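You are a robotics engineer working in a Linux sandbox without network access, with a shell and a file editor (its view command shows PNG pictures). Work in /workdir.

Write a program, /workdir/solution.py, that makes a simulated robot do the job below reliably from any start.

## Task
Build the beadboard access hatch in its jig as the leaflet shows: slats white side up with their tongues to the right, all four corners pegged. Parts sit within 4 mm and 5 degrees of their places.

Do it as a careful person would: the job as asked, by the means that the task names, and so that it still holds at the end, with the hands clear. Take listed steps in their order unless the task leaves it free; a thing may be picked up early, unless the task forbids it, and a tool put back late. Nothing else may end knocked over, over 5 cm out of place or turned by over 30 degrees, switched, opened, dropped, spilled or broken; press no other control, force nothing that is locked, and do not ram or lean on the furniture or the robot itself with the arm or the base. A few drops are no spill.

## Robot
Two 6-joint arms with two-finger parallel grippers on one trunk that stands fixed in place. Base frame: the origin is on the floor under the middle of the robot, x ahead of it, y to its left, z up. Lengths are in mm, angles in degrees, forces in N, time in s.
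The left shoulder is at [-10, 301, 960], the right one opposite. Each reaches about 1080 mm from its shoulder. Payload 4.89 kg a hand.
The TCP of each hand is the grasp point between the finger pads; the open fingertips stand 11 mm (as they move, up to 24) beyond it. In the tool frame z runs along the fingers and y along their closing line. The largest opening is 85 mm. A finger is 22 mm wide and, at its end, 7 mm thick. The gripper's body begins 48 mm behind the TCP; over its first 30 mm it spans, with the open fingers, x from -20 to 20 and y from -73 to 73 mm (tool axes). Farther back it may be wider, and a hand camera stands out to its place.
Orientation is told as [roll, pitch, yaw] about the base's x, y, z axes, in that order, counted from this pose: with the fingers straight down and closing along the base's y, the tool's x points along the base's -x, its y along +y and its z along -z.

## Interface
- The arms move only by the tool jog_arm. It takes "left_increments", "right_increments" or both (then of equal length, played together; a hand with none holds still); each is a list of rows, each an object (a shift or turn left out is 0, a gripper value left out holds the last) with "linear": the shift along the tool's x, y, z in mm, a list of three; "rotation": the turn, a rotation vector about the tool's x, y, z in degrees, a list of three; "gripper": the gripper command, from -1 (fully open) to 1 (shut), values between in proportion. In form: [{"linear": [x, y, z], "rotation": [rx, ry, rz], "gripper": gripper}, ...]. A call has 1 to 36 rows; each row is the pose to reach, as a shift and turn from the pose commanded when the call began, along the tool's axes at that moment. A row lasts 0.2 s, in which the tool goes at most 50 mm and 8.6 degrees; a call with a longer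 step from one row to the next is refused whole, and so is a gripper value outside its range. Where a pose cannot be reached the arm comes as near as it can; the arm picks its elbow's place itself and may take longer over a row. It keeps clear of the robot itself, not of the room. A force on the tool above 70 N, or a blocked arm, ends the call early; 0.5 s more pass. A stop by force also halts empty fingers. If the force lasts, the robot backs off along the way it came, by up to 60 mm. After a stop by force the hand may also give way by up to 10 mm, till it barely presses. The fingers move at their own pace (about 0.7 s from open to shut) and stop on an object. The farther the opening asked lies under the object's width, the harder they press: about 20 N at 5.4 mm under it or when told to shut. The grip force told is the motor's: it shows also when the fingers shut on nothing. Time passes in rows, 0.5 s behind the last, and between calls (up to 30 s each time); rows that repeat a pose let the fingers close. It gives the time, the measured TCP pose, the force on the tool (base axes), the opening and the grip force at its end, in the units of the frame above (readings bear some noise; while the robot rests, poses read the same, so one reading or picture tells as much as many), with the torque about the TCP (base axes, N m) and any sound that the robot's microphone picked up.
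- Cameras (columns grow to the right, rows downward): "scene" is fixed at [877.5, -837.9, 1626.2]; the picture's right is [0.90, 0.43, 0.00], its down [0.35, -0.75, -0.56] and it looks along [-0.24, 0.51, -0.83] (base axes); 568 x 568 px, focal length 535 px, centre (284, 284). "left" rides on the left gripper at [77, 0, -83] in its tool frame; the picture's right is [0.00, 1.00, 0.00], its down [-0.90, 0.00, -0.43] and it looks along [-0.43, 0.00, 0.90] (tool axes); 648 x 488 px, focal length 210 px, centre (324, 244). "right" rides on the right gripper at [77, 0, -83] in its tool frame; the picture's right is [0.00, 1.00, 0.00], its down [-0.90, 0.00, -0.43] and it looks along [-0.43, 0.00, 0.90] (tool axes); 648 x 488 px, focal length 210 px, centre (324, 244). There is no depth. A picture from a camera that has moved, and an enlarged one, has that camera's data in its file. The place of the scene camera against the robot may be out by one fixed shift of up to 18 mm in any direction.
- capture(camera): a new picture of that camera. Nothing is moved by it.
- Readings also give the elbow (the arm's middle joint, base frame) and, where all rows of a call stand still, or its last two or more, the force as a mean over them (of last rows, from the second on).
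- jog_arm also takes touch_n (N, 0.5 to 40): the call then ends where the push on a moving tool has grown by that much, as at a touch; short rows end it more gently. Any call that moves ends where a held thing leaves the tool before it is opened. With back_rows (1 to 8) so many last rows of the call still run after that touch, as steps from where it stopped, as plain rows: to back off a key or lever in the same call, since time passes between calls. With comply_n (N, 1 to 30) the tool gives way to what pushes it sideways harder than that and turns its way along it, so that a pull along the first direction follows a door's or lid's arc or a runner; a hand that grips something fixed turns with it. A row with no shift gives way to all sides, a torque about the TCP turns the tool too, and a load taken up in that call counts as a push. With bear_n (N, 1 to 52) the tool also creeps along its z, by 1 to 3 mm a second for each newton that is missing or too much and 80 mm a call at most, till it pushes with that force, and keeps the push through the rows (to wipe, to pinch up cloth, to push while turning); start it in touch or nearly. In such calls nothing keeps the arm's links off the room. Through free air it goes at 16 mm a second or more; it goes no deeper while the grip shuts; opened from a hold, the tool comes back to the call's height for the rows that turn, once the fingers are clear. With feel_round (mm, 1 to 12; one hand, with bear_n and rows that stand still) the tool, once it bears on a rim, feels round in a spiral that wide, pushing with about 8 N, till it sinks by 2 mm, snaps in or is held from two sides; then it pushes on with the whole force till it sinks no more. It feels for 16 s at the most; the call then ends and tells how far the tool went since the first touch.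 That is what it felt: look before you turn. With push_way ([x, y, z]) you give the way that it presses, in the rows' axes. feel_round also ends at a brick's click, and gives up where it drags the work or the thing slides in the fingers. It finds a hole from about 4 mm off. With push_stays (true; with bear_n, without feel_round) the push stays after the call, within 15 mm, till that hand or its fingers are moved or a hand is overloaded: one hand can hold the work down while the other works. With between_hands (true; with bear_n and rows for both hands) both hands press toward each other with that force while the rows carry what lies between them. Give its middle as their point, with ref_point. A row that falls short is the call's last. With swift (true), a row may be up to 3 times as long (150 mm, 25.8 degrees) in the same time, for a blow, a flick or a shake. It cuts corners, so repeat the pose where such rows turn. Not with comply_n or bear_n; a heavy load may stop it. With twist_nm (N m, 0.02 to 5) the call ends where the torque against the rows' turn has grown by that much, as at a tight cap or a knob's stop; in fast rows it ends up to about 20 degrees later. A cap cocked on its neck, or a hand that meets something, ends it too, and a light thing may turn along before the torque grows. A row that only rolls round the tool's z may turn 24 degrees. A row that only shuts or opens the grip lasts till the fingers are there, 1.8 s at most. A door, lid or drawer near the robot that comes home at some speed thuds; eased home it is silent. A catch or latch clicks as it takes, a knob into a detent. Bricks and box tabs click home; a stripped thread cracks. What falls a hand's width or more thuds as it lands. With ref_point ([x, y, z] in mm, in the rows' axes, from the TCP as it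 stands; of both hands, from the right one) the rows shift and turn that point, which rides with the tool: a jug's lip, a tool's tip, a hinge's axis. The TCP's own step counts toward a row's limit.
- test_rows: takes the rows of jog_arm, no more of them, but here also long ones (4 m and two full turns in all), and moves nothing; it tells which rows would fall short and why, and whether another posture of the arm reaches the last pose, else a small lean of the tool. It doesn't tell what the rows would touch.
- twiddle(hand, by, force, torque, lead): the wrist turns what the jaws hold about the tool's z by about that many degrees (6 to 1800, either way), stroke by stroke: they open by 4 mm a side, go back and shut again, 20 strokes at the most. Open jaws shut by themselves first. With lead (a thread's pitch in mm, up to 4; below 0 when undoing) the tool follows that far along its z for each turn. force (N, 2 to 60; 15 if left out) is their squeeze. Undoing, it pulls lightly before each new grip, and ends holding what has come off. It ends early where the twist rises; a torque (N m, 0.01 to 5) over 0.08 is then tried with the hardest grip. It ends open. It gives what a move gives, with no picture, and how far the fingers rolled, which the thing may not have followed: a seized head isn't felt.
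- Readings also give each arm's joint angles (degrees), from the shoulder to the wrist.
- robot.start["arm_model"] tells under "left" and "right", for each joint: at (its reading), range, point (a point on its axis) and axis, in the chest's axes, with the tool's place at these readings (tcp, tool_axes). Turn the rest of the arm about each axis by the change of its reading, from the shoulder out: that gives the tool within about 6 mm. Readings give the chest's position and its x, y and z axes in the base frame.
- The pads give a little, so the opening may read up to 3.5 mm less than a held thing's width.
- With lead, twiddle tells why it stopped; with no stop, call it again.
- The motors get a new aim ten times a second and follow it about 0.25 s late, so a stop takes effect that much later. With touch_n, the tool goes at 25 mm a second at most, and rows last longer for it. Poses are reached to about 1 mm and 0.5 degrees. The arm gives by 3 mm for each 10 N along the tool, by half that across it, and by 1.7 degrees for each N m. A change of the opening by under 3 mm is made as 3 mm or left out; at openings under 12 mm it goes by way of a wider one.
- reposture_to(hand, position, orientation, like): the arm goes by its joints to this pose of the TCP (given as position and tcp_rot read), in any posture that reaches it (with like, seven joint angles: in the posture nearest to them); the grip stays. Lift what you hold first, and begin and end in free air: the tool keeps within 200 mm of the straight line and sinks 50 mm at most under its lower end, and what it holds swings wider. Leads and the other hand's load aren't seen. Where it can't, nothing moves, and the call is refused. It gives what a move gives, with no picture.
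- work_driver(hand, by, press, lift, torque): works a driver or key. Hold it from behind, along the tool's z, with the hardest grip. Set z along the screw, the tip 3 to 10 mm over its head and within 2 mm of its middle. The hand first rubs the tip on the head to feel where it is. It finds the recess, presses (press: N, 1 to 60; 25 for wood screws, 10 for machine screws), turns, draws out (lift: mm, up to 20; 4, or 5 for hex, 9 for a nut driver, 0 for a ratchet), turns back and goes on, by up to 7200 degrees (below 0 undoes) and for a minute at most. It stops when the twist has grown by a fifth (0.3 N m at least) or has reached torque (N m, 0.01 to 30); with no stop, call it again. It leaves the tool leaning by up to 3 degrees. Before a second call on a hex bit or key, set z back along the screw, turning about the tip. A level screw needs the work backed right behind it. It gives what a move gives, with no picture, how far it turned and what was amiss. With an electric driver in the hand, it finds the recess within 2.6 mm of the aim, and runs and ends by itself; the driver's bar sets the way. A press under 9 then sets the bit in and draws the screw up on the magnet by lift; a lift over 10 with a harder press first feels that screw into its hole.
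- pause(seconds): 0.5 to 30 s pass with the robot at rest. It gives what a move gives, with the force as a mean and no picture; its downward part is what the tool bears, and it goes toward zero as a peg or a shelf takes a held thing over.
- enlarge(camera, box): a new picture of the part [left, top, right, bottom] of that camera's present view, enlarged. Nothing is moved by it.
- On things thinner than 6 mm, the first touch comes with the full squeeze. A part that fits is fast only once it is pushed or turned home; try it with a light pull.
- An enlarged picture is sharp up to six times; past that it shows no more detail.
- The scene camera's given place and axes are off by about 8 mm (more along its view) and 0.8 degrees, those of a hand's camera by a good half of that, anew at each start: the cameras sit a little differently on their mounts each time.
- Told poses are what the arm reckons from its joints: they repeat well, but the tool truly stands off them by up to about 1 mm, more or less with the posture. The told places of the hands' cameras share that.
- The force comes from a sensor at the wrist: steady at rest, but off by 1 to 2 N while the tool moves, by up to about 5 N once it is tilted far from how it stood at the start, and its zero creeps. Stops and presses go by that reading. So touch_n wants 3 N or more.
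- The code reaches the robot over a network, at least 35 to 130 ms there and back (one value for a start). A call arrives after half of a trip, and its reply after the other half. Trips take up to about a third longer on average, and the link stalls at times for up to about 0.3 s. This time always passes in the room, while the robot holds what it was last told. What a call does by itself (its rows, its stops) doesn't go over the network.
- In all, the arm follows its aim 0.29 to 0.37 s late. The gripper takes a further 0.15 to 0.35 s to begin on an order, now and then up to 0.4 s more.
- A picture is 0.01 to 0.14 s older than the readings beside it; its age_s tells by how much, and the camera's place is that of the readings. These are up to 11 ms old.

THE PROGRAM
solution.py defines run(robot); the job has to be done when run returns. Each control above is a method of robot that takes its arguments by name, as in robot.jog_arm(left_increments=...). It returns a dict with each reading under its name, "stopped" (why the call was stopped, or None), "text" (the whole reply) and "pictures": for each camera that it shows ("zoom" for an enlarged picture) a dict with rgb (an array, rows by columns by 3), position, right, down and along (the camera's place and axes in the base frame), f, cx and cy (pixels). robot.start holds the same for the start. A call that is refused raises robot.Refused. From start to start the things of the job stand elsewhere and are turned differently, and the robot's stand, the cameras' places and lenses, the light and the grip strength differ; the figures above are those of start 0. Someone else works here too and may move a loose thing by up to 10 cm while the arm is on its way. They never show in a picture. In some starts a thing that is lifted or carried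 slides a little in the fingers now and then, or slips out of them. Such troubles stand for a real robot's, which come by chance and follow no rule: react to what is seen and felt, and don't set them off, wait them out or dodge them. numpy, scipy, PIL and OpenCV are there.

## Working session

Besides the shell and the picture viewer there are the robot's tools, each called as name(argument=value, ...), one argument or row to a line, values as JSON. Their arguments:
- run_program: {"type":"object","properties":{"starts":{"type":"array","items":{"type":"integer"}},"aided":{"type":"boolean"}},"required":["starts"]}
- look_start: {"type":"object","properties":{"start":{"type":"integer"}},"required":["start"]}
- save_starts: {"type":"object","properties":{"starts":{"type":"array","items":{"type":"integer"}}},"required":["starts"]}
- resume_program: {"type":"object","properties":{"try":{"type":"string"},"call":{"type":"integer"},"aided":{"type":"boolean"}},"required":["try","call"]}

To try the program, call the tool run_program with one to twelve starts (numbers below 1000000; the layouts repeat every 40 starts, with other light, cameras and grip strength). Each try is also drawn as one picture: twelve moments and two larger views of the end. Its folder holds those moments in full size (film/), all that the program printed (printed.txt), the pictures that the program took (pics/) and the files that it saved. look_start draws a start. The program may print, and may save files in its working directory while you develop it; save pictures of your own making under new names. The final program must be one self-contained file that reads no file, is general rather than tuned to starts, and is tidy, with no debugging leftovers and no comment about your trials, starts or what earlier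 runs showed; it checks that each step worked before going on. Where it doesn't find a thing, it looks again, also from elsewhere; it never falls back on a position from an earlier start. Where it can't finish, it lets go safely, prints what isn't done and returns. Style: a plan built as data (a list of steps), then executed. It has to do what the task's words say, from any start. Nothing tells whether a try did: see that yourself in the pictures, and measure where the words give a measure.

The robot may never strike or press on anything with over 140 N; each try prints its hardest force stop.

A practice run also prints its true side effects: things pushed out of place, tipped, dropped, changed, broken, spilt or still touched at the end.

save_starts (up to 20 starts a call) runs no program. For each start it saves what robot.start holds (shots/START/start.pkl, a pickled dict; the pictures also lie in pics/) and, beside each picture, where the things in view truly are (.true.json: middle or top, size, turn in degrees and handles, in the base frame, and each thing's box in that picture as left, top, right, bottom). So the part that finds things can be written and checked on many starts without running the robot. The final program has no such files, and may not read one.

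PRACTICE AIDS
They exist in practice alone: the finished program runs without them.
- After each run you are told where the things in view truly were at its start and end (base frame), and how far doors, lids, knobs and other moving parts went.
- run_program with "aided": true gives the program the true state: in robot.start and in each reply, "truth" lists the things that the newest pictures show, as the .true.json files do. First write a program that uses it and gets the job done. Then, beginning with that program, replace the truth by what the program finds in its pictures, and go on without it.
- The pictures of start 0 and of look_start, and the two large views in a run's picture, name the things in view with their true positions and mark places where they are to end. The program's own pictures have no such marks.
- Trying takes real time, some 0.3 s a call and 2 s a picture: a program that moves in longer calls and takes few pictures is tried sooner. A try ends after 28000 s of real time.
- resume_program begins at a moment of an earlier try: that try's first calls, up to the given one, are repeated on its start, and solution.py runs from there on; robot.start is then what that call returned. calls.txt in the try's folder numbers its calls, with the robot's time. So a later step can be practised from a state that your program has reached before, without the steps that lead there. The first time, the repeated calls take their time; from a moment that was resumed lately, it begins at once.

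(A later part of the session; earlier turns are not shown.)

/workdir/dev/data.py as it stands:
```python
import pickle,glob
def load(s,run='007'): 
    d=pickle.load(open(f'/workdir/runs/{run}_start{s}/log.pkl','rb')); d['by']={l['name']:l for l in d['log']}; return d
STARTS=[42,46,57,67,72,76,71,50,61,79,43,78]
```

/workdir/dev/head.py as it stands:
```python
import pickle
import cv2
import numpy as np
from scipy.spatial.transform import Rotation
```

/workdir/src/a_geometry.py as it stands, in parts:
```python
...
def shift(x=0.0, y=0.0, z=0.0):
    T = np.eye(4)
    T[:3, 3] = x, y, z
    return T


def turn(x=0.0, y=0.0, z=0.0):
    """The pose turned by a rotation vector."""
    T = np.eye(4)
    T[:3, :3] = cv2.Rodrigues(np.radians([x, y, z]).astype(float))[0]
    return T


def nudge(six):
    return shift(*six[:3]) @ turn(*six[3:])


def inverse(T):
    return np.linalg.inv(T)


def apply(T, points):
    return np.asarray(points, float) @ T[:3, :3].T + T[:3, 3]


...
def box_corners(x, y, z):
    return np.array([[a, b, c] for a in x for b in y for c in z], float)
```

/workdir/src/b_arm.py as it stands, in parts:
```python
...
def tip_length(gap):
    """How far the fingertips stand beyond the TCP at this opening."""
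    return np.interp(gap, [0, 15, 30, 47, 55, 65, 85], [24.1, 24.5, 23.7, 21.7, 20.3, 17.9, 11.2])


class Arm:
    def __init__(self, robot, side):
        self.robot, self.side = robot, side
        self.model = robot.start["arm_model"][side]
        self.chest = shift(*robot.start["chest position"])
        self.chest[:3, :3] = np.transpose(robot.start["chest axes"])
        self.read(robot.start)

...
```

View /tmp/m0.png

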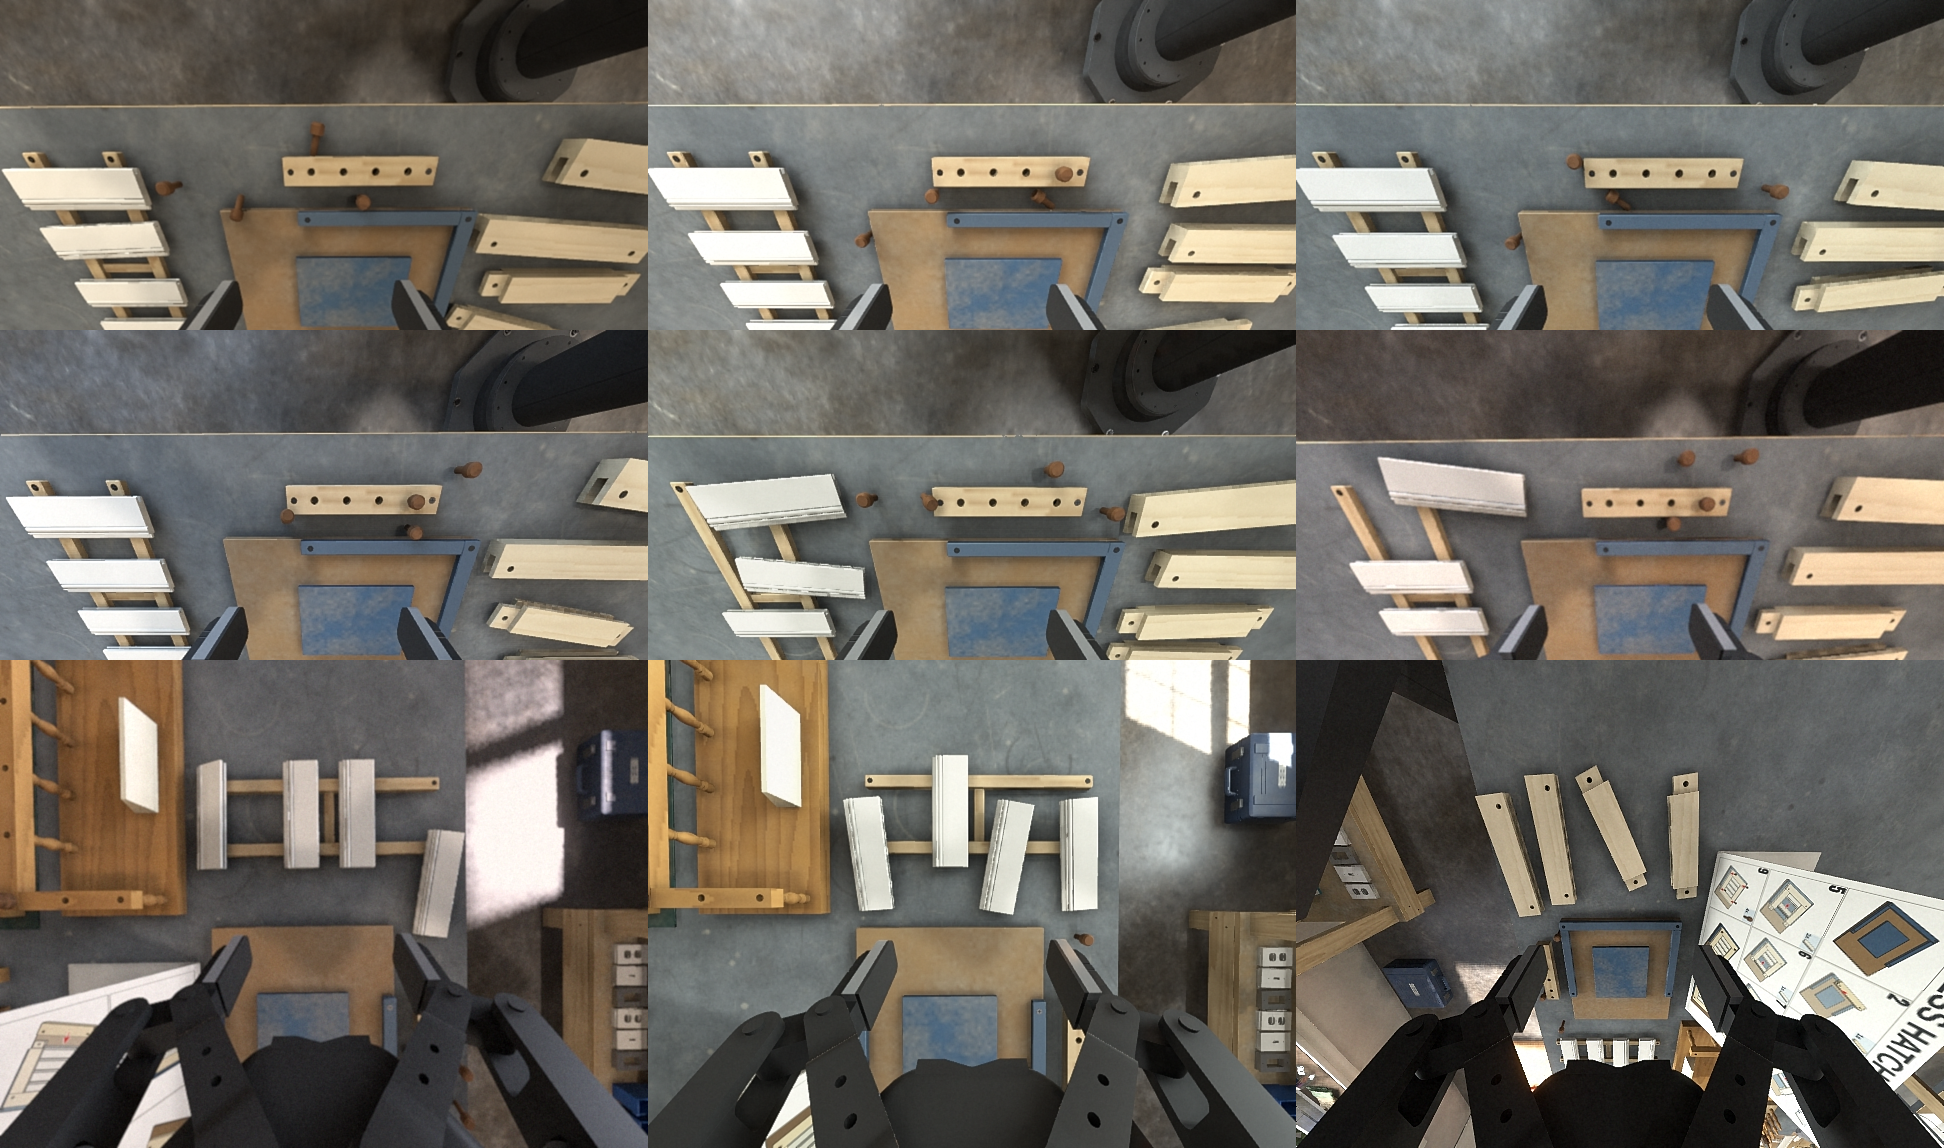

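```bash
cd /workdir; cat > src/c_view.py <<'EOF'
# ---------------------------------------------------------------- pictures

BRIGHT = np.array([1.0, 1.0, 1.0]) / 3
BLUE = np.array([-1.0, 0.0, 1.0])
CAMERA_ON_TOOL = np.array([77.0, 0.0, -83.0])


class View:
    """A picture of the hand's camera, with the camera's pose and what the fingers hide."""

    def __init__(self, picture, tool, gap, mount=np.eye(4), offset=np.zeros(3)):
        self.rgb = np.asarray(picture["rgb"], np.float32)
        self.f, self.centre = picture["f"], np.array([picture["cx"], picture["cy"]])
        self.tool, self.gap = tool, gap
        self.told = shift(*picture["position"] - offset)
        self.told[:3, :3] = np.transpose([picture["right"], picture["down"], picture["along"]])
        self.camera = self.told
        self.clear = np.ones(self.rgb.shape[:2], np.float32)
        self.clear[[0, -1], :] = self.clear[:, [0, -1]] = 0
        self.camera = self.told @ mount
        tip, half = tip_length(gap), gap / 2
        for side in (-1, 1):
            pad = box_corners((-12, 12.5), (side * (half - 1), side * (half + 10)), (tip - 40, tip + 1))
            knuckle = box_corners((-14, 15), (side * (half - 1), side * (half + 27)), (tip - 50, tip - 33))
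            root = box_corners((-20, 21), (side * 3, side * 76), (-68, -62))
            self.hide(apply(tool, pad))
            self.hide(apply(tool, np.vstack([knuckle, root])))
        self.hide(apply(tool, box_corners((-20, 21), (-76, 76), (-68, -46))))

    def hide(self, corners):
        hull = cv2.convexHull(np.round(self.project(corners)).clip(-9999, 9999).astype(np.int32))
        cv2.fillConvexPoly(self.clear, hull, 0.0)

    def project(self, points, camera=None):
        camera = self.camera if camera is None else camera
        q = (np.asarray(points, float) - camera[:3, 3]) @ camera[:3, :3]
        return q[..., :2] / np.maximum(q[..., 2:], 1e-3) * self.f + self.centre

    def on_level(self, pixel, z):
        """Where the ray of a pixel meets the height z."""
        ray = self.camera[:3, :3] @ np.r_[(np.asarray(pixel) - self.centre) / self.f, 1.0]
        return self.camera[:3, 3] + ray * (z - self.camera[2, 3]) / min(ray[2], -0.05)

    def read(self, layer, pixels):
        grid = (pixels - 0.5).clip(-9, 9999).astype(np.float32)
        grid = grid.reshape(-1, pixels.shape[-2], 2)
        values = cv2.remap(layer, grid[..., 0], grid[..., 1], cv2.INTER_LINEAR)
        return values.reshape(pixels.shape[:-1] + layer.shape[2:])

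    def colours(self, points):
        """The colours at these points, and which of them are in sight."""
        pixels = self.project(points)
        return self.read(self.rgb, pixels), self.read(self.clear, pixels) > 0.99

    def from_above(self, z):
        """The picture laid out on the level z: colours, what is in sight, points and cell size."""
        height = self.camera[2, 3] - z
        cell = max(1.5, height / 130)
        middle = self.on_level(self.centre - [0, 0.25 * self.f], z)
        steps = np.arange(-1.6 * height, 1.6 * height, cell)
        x, y = np.meshgrid(middle[0] + steps, middle[1] + steps)
        points = np.dstack([x, y, np.full_like(x, z)])
        return *self.colours(points), points, cell


class Outline:
    """Points along a thing's edges, each with the colour that drops across it outward."""

    def __init__(self):
        self.rows = []

    def line(self, a, b, profile, colour=BRIGHT, spacing=4.0):
        """An edge with the thing on its left; the outermost (offset, z) of the profile is what shows."""
        a, b = np.array(a, float), np.array(b, float)
        length = np.linalg.norm(b - a)
        along = (b - a) / length
        out = np.array([along[1], -along[0]])
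        profile = (list(profile) * 3)[:3]
        for s in np.linspace(2.5, length - 2.5, max(2, int(length / spacing))):
            choices = [[*a + along * s + out * offset, z] for offset, z in profile]
            self.rows.append((choices, [*along, 0], [*out, 0], colour, False))
        return self

    def polygon(self, corners, profile, colour=BRIGHT, spacing=4.0):
        for a, b in zip(corners, corners[1:] + corners[:1]):
            self.line(a, b, profile, colour, spacing)
        return self

    def hole(self, centre, radius, colour=BRIGHT):
        for angle in np.linspace(0, 2 * np.pi, 16, endpoint=False):
            out = -np.array([np.cos(angle), np.sin(angle), 0])
            self.rows.append(([centre - radius * out] * 3, [-out[1], out[0], 0], out, colour, True))
        return self

    def done(self):
        self.choices, self.along, self.out, self.colour, self.small = (np.array(c) for c in zip(*self.rows))
        return self

    def facing(self, view, pose, reach):
        """The edge points as the view has them: place on the thing, outward direction in the picture, colour."""
        pixels = view.project(apply(pose, self.choices))
        along = view.project(apply(pose, self.choices[:, 0] + self.along)) - pixels[:, 0]
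        out = view.project(apply(pose, self.choices[:, 0] + self.out)) - pixels[:, 0]
        normal = along[:, ::-1] * [1, -1] / (np.linalg.norm(along, axis=1, keepdims=True) + 1e-9)
        normal *= np.sign((normal * out).sum(1, keepdims=True))
        outermost = np.einsum("nkc,nc->nk", pixels, normal).argmax(1)
        use = ~self.small | (reach <= 3.0)
        return self.choices[np.arange(len(normal)), outermost][use], normal[use], self.colour[use]


def edges_near(view, outline, pose, reach):
    """Looks across the outline for its edges, up to `reach` mm either way.

    Gives the points on the thing, the directions, the pixels found, the strengths and the pixels per mm.
    """
    points, normal, colour = outline.facing(view, pose, reach)
    scale = view.f / max(40.0, (inverse(view.camera) @ pose)[2, 3])
    span = int(2 * max(1.5, reach * scale)) + 3
    offsets = np.arange(-span, span + 1) / 2
    pixels = view.project(apply(pose, points))
    across = pixels[:, None] + offsets[None, :, None] * normal[:, None]
    seen = view.read(view.clear, across).min(1) > 0.99
    points, normal, colour, pixels, across = (a[seen] for a in (points, normal, colour, pixels, across))
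    if not len(points):
        return points, normal, pixels, np.zeros(0), scale
    beside = normal[:, None, ::-1] * [1, -1]
    levels = np.einsum("nkc,nc->nk", sum(view.read(view.rgb, across + s * beside) for s in (-1, 0, 1)) / 3, colour)
    drop = (levels[:, :-4] + levels[:, 1:-3] - levels[:, 3:-1] - levels[:, 4:]) / 2
    offsets = offsets[2:-2]
    best = (drop * np.exp(-0.5 * (offsets / offsets[-1]) ** 2)).argmax(1).clip(1, len(offsets) - 2)
    rows = np.arange(len(best))
    before, peak, after = (drop[rows, best + k] for k in (-1, 0, 1))
    fine = ((before - after) / np.minimum(before - 2 * peak + after, -1e-6) / 4).clip(-0.5, 0.5)
    return points, normal, pixels + (offsets[best] + fine)[:, None] * normal, peak, scale


def fit(outline, views, place, spread, reaches, mount=None):
    """Fits numbers, each expected within its `spread` of zero, so that the outline lies on the pictures' edges.

    `place` makes the thing's pose from the numbers and `mount` the camera's seat, if that is sought too.
    Gives the numbers and the share of the edge points in sight that lie on an edge.
    """
    spread = np.array(spread, float)
    numbers, support = np.zeros(len(spread)), 0.0
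    for reach in reaches:
        found = [edges_near(view, outline, place(numbers), reach) for view in views]
        strengths = np.concatenate([f[3] for f in found])
        if len(strengths) < 12:
            return numbers, 0.0
        usual = max(8.0, np.percentile(strengths, 70))
        weights = (strengths / (0.5 * usual)).clip(0, 1)

        def misses(values):
            pose, parts = place(values), []
            for view, (points, normal, pixels, _, _) in zip(views, found):
                camera = view.told @ mount(values) if mount else None
                parts.append(((view.project(apply(pose, points), camera) - pixels) * normal).sum(1))
            return np.concatenate(parts)

        tolerance = max(0.3, 0.2 * reach * found[0][4])
        for widen in (3.0, 1.5, 1.0, 1.0):
            miss = misses(numbers)
            J = np.transpose([(misses(numbers + step) - miss) / 0.01 for step in 0.01 * np.eye(len(spread))])
            trust = weights / (1 + (miss / (widen * tolerance)) ** 2) ** 2 / (3 * tolerance) ** 2
            numbers -= np.linalg.solve(J.T @ (J * trust[:, None]) + np.diag(spread ** -2),
                                       J.T @ (trust * miss) + numbers / spread ** 2)
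        if mount:
            for view in views:
                view.camera = view.told @ mount(numbers)
        near = np.abs(misses(numbers)) < max(0.7, 0.6 * found[0][4])
        support = np.mean(near & (strengths > max(5.0, 0.2 * usual)))
    return numbers, support


def refine(outline, views, pose, spread, reaches):
    """The pose with which the outline fits the pictures best, and how well it does."""
    numbers, support = fit(outline, views, lambda six: pose @ nudge(six), np.maximum(spread, 1e-3), reaches)
    return pose @ nudge(numbers), support


def best_places(layer, points, cell, weight, radius, yaws, count):
    """Slides and turns a pattern, weight(x, y), over a layer laid out from above; gives the best poses."""
    steps = np.arange(-int(radius / cell), int(radius / cell) + 1) * cell
    x, y = np.meshgrid(steps, steps)
    scores = []
    for yaw in np.radians(yaws):
        kernel = weight(x * np.cos(yaw) + y * np.sin(yaw), y * np.cos(yaw) - x * np.sin(yaw))
        kernel = np.where(kernel > 0, kernel / kernel[kernel > 0].sum(), kernel / -kernel[kernel < 0].sum())
        scores.append(cv2.filter2D(layer.astype(np.float32), -1, kernel.astype(np.float32),
                                   borderType=cv2.BORDER_CONSTANT))
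    score, which, poses = np.max(scores, 0), np.argmax(scores, 0), []
    for _ in range(count):
        at = np.unravel_index(score.argmax(), score.shape)
        if score[at] <= 0:
            break
        poses.append(shift(*points[at]) @ turn(z=yaws[which[at]]))
        x, y = np.moveaxis(apply(inverse(poses[-1]), points)[..., :2], -1, 0)
        score[(np.abs(x) < 0.6 * radius) & (np.abs(y) < 28)] = -1
    return poses


def within(x, y, xs, ys):
    return (x > xs[0]) & (x < xs[1]) & (y > ys[0]) & (y < ys[1])
EOF
cat > dev/jigdims.py <<'EOF'
import sys; sys.path.insert(0,'/workdir/dev')
from data import *
for f in ['dev/head.py','src/a_geometry.py','src/b_arm.py','src/c_view.py']: exec(open('/workdir/'+f).read())
np.set_printoptions(precision=2,suppress=True,linewidth=200)
def prof(top): return [(0,top-1),(-1,top),(0,1)]
def make(p):
    o=Outline(); g=[]
    def add(n): g.extend([n]*(len(o.rows)-len(g)))
    x0,x1,w,f,fe,e,ow=p
    o.line((x0,-w),(x1,-w),prof(7),BLUE); add('pl_near'); o.line((x1,-w),(x1,w),prof(7),BLUE); add('pl_right')
    o.line((x1,w),(x0,w),prof(7),BLUE); add('pl_far'); o.line((x0,w),(x0,-w),prof(7),BLUE); add('pl_left')
    o.line((0,-f+8),(0,f-8),prof(10),BLUE); add('f_left'); o.line((fe,-f),(8,-f),prof(10),BLUE); add('f_near'); o.line((8,f),(fe,f),prof(10),BLUE); add('f_far')
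    o.line((fe,-ow+2),(fe,-f),prof(10),BLUE,2); add('fe_near'); o.line((fe,f),(fe,ow-2),prof(10),BLUE,2); add('fe_far')
    bp=[(0,-1),(-1,0),(0,-11)]
    o.line((fe+8,-ow),(e,-ow),bp,-BLUE); add('b_near'); o.line((e,-ow),(e,ow),bp,-BLUE); add('b_end'); o.line((e,ow),(fe+8,ow),bp,-BLUE); add('b_far')
    for k,(x,y) in enumerate([(-9,-119.6),(-9,119.6),(187,-119.6),(187,119.6)]): o.hole(np.array([x,y,10.3]),3.6,BLUE); add(f's{k}')
    return o.done(),np.array(g)
P=[48,202,62,110.6,199,293,128.6]
if len(sys.argv)>2: P=eval(sys.argv[2])
o,g=make(P)
acc={}
for s in STARTS:
    d=load(s); V=[]
    for n in ['cal0','cal1','cal2','cal3']:
        l=d['by'][n]; off=l['pic']['position']-apply(l['tool'],CAMERA_ON_TOOL) if sys.argv[1]=='tcp' else np.zeros(3)
        V.append(View(l['pic'],l['tool'],85,offset=off))
    J=d['J']; place=lambda x:J@shift(*x[:3])@turn(z=x[3])
    x,sup=fit(o,V,place,[20,20,10,3,6,6,6,1,1,1],[10,6,3,2,1.5],mount=lambda x:nudge(x[4:]))
    allm=[]
    for v in V:
        for name in np.unique(g):
            oo=Outline(); oo.rows=[r for r,k in zip(o.rows,g) if k==name]; oo.done()
            pts,nrm,pix,st,sc=edges_near(v,oo,place(x),2.5)
            if len(pts)>3:
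                m=((pix-v.project(apply(place(x),pts)))*nrm).sum(1); allm+=list(m)
                acc.setdefault(name,[]).append(np.median(m)/sc)
    print(s,x,round(sup,2),'mad',np.median(np.abs(allm)).round(3))
for k,v in acc.items(): print(k,np.median(v).round(2),np.std(v).round(2),end=' | ')
EOF
python3 dev/jigdims.py cam
```

```text
42 [ 2.7  -0.28  0.32  0.12  1.32  2.96 -6.08 -0.08 -0.03  0.65] 0.52 mad 0.603
46 [ 1.29 -2.17  3.87  0.18  6.23  1.38 -1.87 -0.16 -0.32  0.07] 0.57 mad 0.318
57 [ 2.25 -2.95  5.5   0.27  2.96  0.51  0.3  -0.26 -0.03 -0.28] 0.59 mad 0.375
67 [-0.15 -0.66  5.02  0.27 -2.66  2.1   5.2   0.29  0.2  -0.01] 0.58 mad 0.445
72 [ 2.78  1.13  0.36 -0.16  1.14  1.54  2.35 -0.69 -0.25 -0.03] 0.54 mad 0.388
76 [ 2.13 -1.71  4.79  0.22  1.94  2.14 -2.23 -0.16 -0.02 -0.02] 0.56 mad 0.349
71 [ 3.21 -1.65  0.67 -0.26  2.19  1.46 -3.24  0.01  0.14  0.46] 0.54 mad 0.375
50 [ 0.9  -2.87  5.77  0.48  7.91  5.75 -3.85  0.18 -0.02 -0.01] 0.56 mad 0.497
61 [ 3.16 -1.21 -0.44 -0.3   4.43 -1.16 15.32  0.18  0.03 -0.12] 0.58 mad 0.372
79 [-0.1  -2.42  5.01  0.36  1.16  2.6  -6.96  0.02 -0.08 -0.34] 0.55 mad 0.449
43 [ 2.67 -2.64  3.84  0.23 -1.82  4.44 -5.84  0.   -0.41 -0.79] 0.56 mad 0.457
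78 [ 3.42  0.25 -0.65 -0.05  0.93 -1.72 -1.47  0.21 -0.29  0.3 ] 0.56 mad 0.3
b_end -0.06 0.16 | f_far 1.42 0.87 | f_left -0.01 0.15 | f_near -0.05 0.78 | fe_far -2.54 0.27 | fe_near -2.58 0.3 | pl_far 0.09 0.83 | pl_left 1.7 0.15 | pl_near 2.15 0.99 | pl_right 0.19 0.15 | s0 0.28 0.41 | s1 0.59 0.78 | s2 0.96 0.59 | s3 1.03 0.43 | b_far -1.93 0.86 | b_near -0.66 0.62 | 
```

```bash
cd /workdir; python3 - <<'EOF'
import re
s=open('dev/jigdims.py').read()
s=s[:s.index('P=[48')]
s=s.replace("x0,x1,w,f,fe,e,ow=p","x0,x1,w,f,fe,e,ow,sx0,sx1,sy,sr,sz=p").replace("[(-9,-119.6),(-9,119.6),(187,-119.6),(187,119.6)]","[(sx0,-sy),(sx0,sy),(sx1,-sy),(sx1,sy)]").replace("10.3]),3.6","sz]),sr")
s+='''
P=np.array([46,202,63.5,110.6,196,293,128.6,-9,187,119.6,3.6,10.3])
VV={}
for s in STARTS:
    d=load(s); V=[]
    for n in ['cal0','cal1','cal2','cal3']:
        l=d['by'][n]; off=l['pic']['position']-apply(l['tool'],CAMERA_ON_TOOL) if sys.argv[1]=='tcp' else np.zeros(3)
        V.append(View(l['pic'],l['tool'],85,offset=off))
    VV[s]=V,d['J']
for it in range(5):
    o,g=make(P); acc={}; sc_=[]
    for s,(V,J) in VV.items():
        place=lambda x:J@shift(*x[:3])@turn(z=x[3])
        for v in V: v.camera=v.told
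        x,sup=fit(o,V,place,[20,20,10,3,6,6,6,1,1,1],[12,8,4,3,2,1.5],mount=lambda x:nudge(x[4:]))
        allm=[]
        for v in V:
            for name in np.unique(g):
                oo=Outline(); oo.rows=[r for r,k in zip(o.rows,g) if k==name]; oo.done()
                pts,nrm,pix,st,sc=edges_near(v,oo,place(x),2.5 if name[0]=='s' else 3.5)
                if len(pts)>3:
                    m=((pix-v.project(apply(place(x),pts)))*nrm).sum(1); allm+=list(m)
                    acc.setdefault(name,[]).append(np.median(m)/sc)
                    if name[0]=='s' and len(pts)==16:
                        acc.setdefault(name+'x',[]).append(2*np.mean(m*oo.out[:,0])/sc); acc.setdefault(name+'y',[]).append(2*np.mean(m*oo.out[:,1])/sc)
        if it==4: print(s,x,round(sup,2),'mad',np.median(np.abs(allm)).round(3))
    M={k:np.median(v) for k,v in acc.items()}
    P+=[-M['pl_left']+M['f_left'],M['pl_right']-M['f_left'],(M['pl_near']+M['pl_far'])/2,-(M['f_near']+M['f_far'])/2,(M['fe_near']+M['fe_far'])/2,M['b_end'],(M['b_near']+M['b_far'])/2,
        (M['s0x']+M['s1x'])/2,(M['s2x']+M['s3x'])/2,(M['s1y']+M['s3y']-M['s0y']-M['s2y'])/4,-np.mean([M[f's{k}'] for k in range(4)]),0]
    print(P)
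for k,v in acc.items(): print(k,np.median(v).round(2),np.std(v).round(2),end=' | ')
'''
open('dev/jigdims.py','w').write(s)
EOF
python3 dev/jigdims.py cam; echo; python3 dev/jigdims.py tcp | tail -14
```

```text
[ 45.34 202.95  63.43 110.12 195.8  293.07 127.61 -10.49 184.63 118.41   2.9   10.3 ]
[ 46.02 203.    63.39 110.07 195.99 293.26 127.4   -9.79 184.09 118.32   3.31  10.3 ]
[ 46.02 202.99  63.38 110.04 196.01 293.39 127.32  -9.87 184.08 118.29   3.34  10.3 ]
[ 46.14 202.96  63.38 110.03 196.04 293.46 127.32  -9.8  184.12 118.28   3.36  10.3 ]
42 [ 2.62 -1.06 -0.13  0.08  1.61  3.06 -6.21 -0.08 -0.07  0.66] 0.97 mad 0.184
46 [ 1.82 -1.75  0.65 -0.11  4.57  0.6   0.57 -0.22 -0.23  0.38] 0.97 mad 0.168
57 [ 2.98 -1.98  0.96 -0.24  1.28 -0.76  4.02 -0.35 -0.    0.19] 0.94 mad 0.156
67 [ 0.62  0.19  0.56 -0.16 -4.48  0.92  8.9   0.22  0.25  0.44] 0.93 mad 0.192
72 [ 2.6   0.22  0.08 -0.2   1.29  1.25  1.89 -0.76 -0.3   0.04] 0.99 mad 0.145
76 [ 2.74 -0.86  0.71 -0.18  0.    1.34  1.04 -0.2   0.09  0.44] 0.93 mad 0.16
71 [ 2.97 -2.32  0.83 -0.45  2.43  1.25 -4.11 -0.06  0.06  0.6 ] 0.99 mad 0.142
50 [ 1.79 -2.01  1.32  0.04  6.84  4.27 -0.4   0.04 -0.11  0.38] 0.89 mad 0.227
61 [ 2.78  0.69  0.09 -0.68  4.34 -1.11 14.14  0.14 -0.03  0.31] 0.98 mad 0.167
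79 [ 0.5  -1.68  1.62 -0.07 -0.57  1.43 -4.41 -0.08 -0.04  0.13] 0.91 mad 0.19
43 [ 3.34 -2.28  0.56 -0.06 -3.76  3.68 -3.33 -0.04 -0.31 -0.48] 0.97 mad 0.134
78 [ 3.1  -0.16 -0.64 -0.37  0.87 -2.06 -2.3   0.11 -0.34  0.59] 1.0 mad 0.134
[ 46.19 202.96  63.37 110.03 196.1  293.54 127.34  -9.78 184.16 118.28   3.36  10.3 ]
b_end 0.07 0.45 | b_far -0.0 0.19 | b_near 0.03 0.19 | f_far 0.02 0.12 | f_left -0.17 0.24 | f_near -0.03 0.27 | fe_far 0.03 0.14 | fe_near 0.08 0.32 | pl_far 0.01 0.12 | pl_left -0.22 0.15 | pl_near -0.01 0.14 | pl_right -0.16 0.31 | s0 -0.28 0.22 | s0x 0.18 0.3 | s0y -0.02 0.25 | s1 0.01 0.27 | s1x -0.12 0.22 | s1y 0.09 0.24 | s2 0.06 0.21 | s2x 0.08 0.39 | s2y 0.05 0.22 | s3 0.21 0.2 | s3x 0.01 0.16 | s3y -0.05 0.19 | 
42 [ 2.04 -1.35 -0.35 -0.    1.61  3.15 -5.77 -0.05 -0.08  0.74] 0.96 mad 0.184
46 [ 2.43 -1.45  1.04  0.    4.49  0.97  0.48 -0.21 -0.2   0.26] 0.98 mad 0.18
57 [ 2.91 -1.04  1.35 -0.21  1.28 -0.47  3.81 -0.35 -0.02  0.14] 0.95 mad 0.164
67 [ 1.19 -0.73  1.74 -0.03 -4.57  1.43  8.02  0.28  0.3   0.3 ] 0.92 mad 0.206
72 [ 2.53 -0.66  0.9  -0.27  1.41  1.65  1.37 -0.77 -0.33  0.1 ] 0.99 mad 0.137
76 [ 1.86 -0.11  0.24 -0.24  0.04  1.13  1.87 -0.22  0.05  0.49] 0.92 mad 0.148
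71 [ 2.84 -1.43  0.12 -0.42  2.36  1.47 -3.07 -0.01  0.03  0.57] 0.99 mad 0.135
50 [ 1.83 -0.9   1.76  0.05  6.92  4.51 -0.64  0.03 -0.11  0.36] 0.85 mad 0.222
61 [ 2.77  0.48  0.19 -0.91  4.27 -0.66 14.31  0.15 -0.07  0.54] 0.99 mad 0.186
79 [ 1.88 -1.45  1.14 -0.06 -0.65  1.31 -3.68 -0.1  -0.03  0.12] 0.9 mad 0.187
43 [ 2.57 -1.77  1.15 -0.04 -3.8   4.06 -3.51  0.01 -0.29 -0.5 ] 0.97 mad 0.13
78 [ 2.8  -0.82 -0.68 -0.37  0.97 -2.03 -2.11  0.1  -0.35  0.59] 1.0 mad 0.134
[ 46.22 202.94  63.34 110.01 196.11 293.49 127.35  -9.75 184.13 118.27   3.35  10.3 ]
b_end 0.04 0.51 | b_far 0.0 0.2 | b_near 0.02 0.17 | f_far 0.02 0.14 | f_left -0.16 0.4 | f_near -0.01 0.25 | fe_far 0.0 0.13 | fe_near 0.04 0.37 | pl_far 0.01 0.16 | pl_left -0.22 0.14 | pl_near -0.01 0.15 | pl_right -0.17 0.39 | s0 -0.33 0.24 | s0x 0.03 0.53 | s0y -0.06 0.26 | s1 0.0 0.28 | s1x 0.02 0.25 | s1y -0.0 0.31 | s2 0.07 0.21 | s2x 0.05 0.47 | s2y 0.02 0.22 | s3 0.22 0.18 | s3x 0.0 0.14 | s3y -0.02 0.21 | 
```

```bash
cd /workdir && ls -la . src dev && cat src/a_geometry.py
```

```text
.:
total 44
drwxr-xr-x  8 agent agent 4096 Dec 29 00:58 .
drwxr-xr-x 22 root  root  4096 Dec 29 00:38 ..
drwxr-xr-x  2 agent agent 4096 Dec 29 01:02 dev
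drwxr-xr-x  2 agent agent 4096 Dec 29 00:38 pics
drwxr-xr-x 19 agent agent 4096 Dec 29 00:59 runs
drwxr-xr-x 42 agent agent 4096 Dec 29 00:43 shots
-rw-r--r--  1 agent agent 7407 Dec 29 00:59 solution.py
drwxr-xr-x  2 agent agent 4096 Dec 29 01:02 src
drwxr-xr-x  3 agent agent 4096 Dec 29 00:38 start0

dev:
total 48
drwxr-xr-x 2 agent agent 4096 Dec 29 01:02 .
drwxr-xr-x 8 agent agent 4096 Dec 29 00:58 ..
-rw-r--r-- 1 agent agent 2756 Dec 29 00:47 ba0.py
-rw-r--r-- 1 agent agent 1486 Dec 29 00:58 collect.py
-rw-r--r-- 1 agent agent  209 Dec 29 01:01 data.py
-rw-r--r-- 1 agent agent   89 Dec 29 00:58 head.py
-rw-r--r-- 1 agent agent 3055 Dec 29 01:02 jigdims.py
-rw-r--r-- 1 agent agent 2814 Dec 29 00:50 meas.py
-rw-r--r-- 1 agent agent  325 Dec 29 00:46 mont.py
-rw-r--r-- 1 agent agent  395 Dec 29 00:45 truth.py
-rw-r--r-- 1 agent agent 1943 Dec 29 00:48 x0.py
-rw-r--r-- 1 agent agent  687 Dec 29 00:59 x1.py

src:
total 32
drwxr-xr-x 2 agent agent  4096 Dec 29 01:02 .
drwxr-xr-x 8 agent agent  4096 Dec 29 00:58 ..
-rw-r--r-- 1 agent agent  1554 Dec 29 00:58 a_geometry.py
-rw-r--r-- 1 agent agent  5077 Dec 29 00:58 b_arm.py
-rw-r--r-- 1 agent agent 10380 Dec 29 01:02 c_view.py
# ---------------------------------------------------------------- geometry
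# A pose is a 4 x 4 matrix; lengths are in mm and angles in degrees.

FINGERS_DOWN = np.diag([-1.0, 1.0, -1.0, 1.0])


def shift(x=0.0, y=0.0, z=0.0):
    T = np.eye(4)
    T[:3, 3] = x, y, z
    return T


def turn(x=0.0, y=0.0, z=0.0):
    """The pose turned by a rotation vector."""
    T = np.eye(4)
    T[:3, :3] = cv2.Rodrigues(np.radians([x, y, z]).astype(float))[0]
    return T


def nudge(six):
    return shift(*six[:3]) @ turn(*six[3:])


def inverse(T):
    return np.linalg.inv(T)


def apply(T, points):
    return np.asarray(points, float) @ T[:3, :3].T + T[:3, 3]


def rotation_of(T):
    return Rotation.from_matrix(T[:3, :3]).as_rotvec(degrees=True)


def apart(A, B):
    """Distance and angle between two poses."""
    D = inverse(A) @ B
    return np.linalg.norm(D[:3, 3]), np.linalg.norm(rotation_of(D))


def heading(T):
    return np.degrees(np.arctan2(T[1, 0] - T[0, 1], T[0, 0] + T[1, 1]))


def slope(T):
    return np.degrees(np.arccos(min(1.0, abs(T[2, 2]))))


def levelled(T):
    return shift(*T[:3, 3]) @ turn(z=heading(T))


def raised(T, height):
    return shift(z=height) @ T


def at_height(T, z):
    return raised(T, z - T[2, 3])


def hand_at(x, y, z, yaw=0.0, lean=0.0):
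    """A tool pose; at yaw 0 the camera is on the -x side, and a positive lean lifts it."""
    return shift(x, y, z) @ turn(z=yaw) @ turn(y=lean) @ FINGERS_DOWN


def box_corners(x, y, z):
    return np.array([[a, b, c] for a in x for b in y for c in z], float)
```

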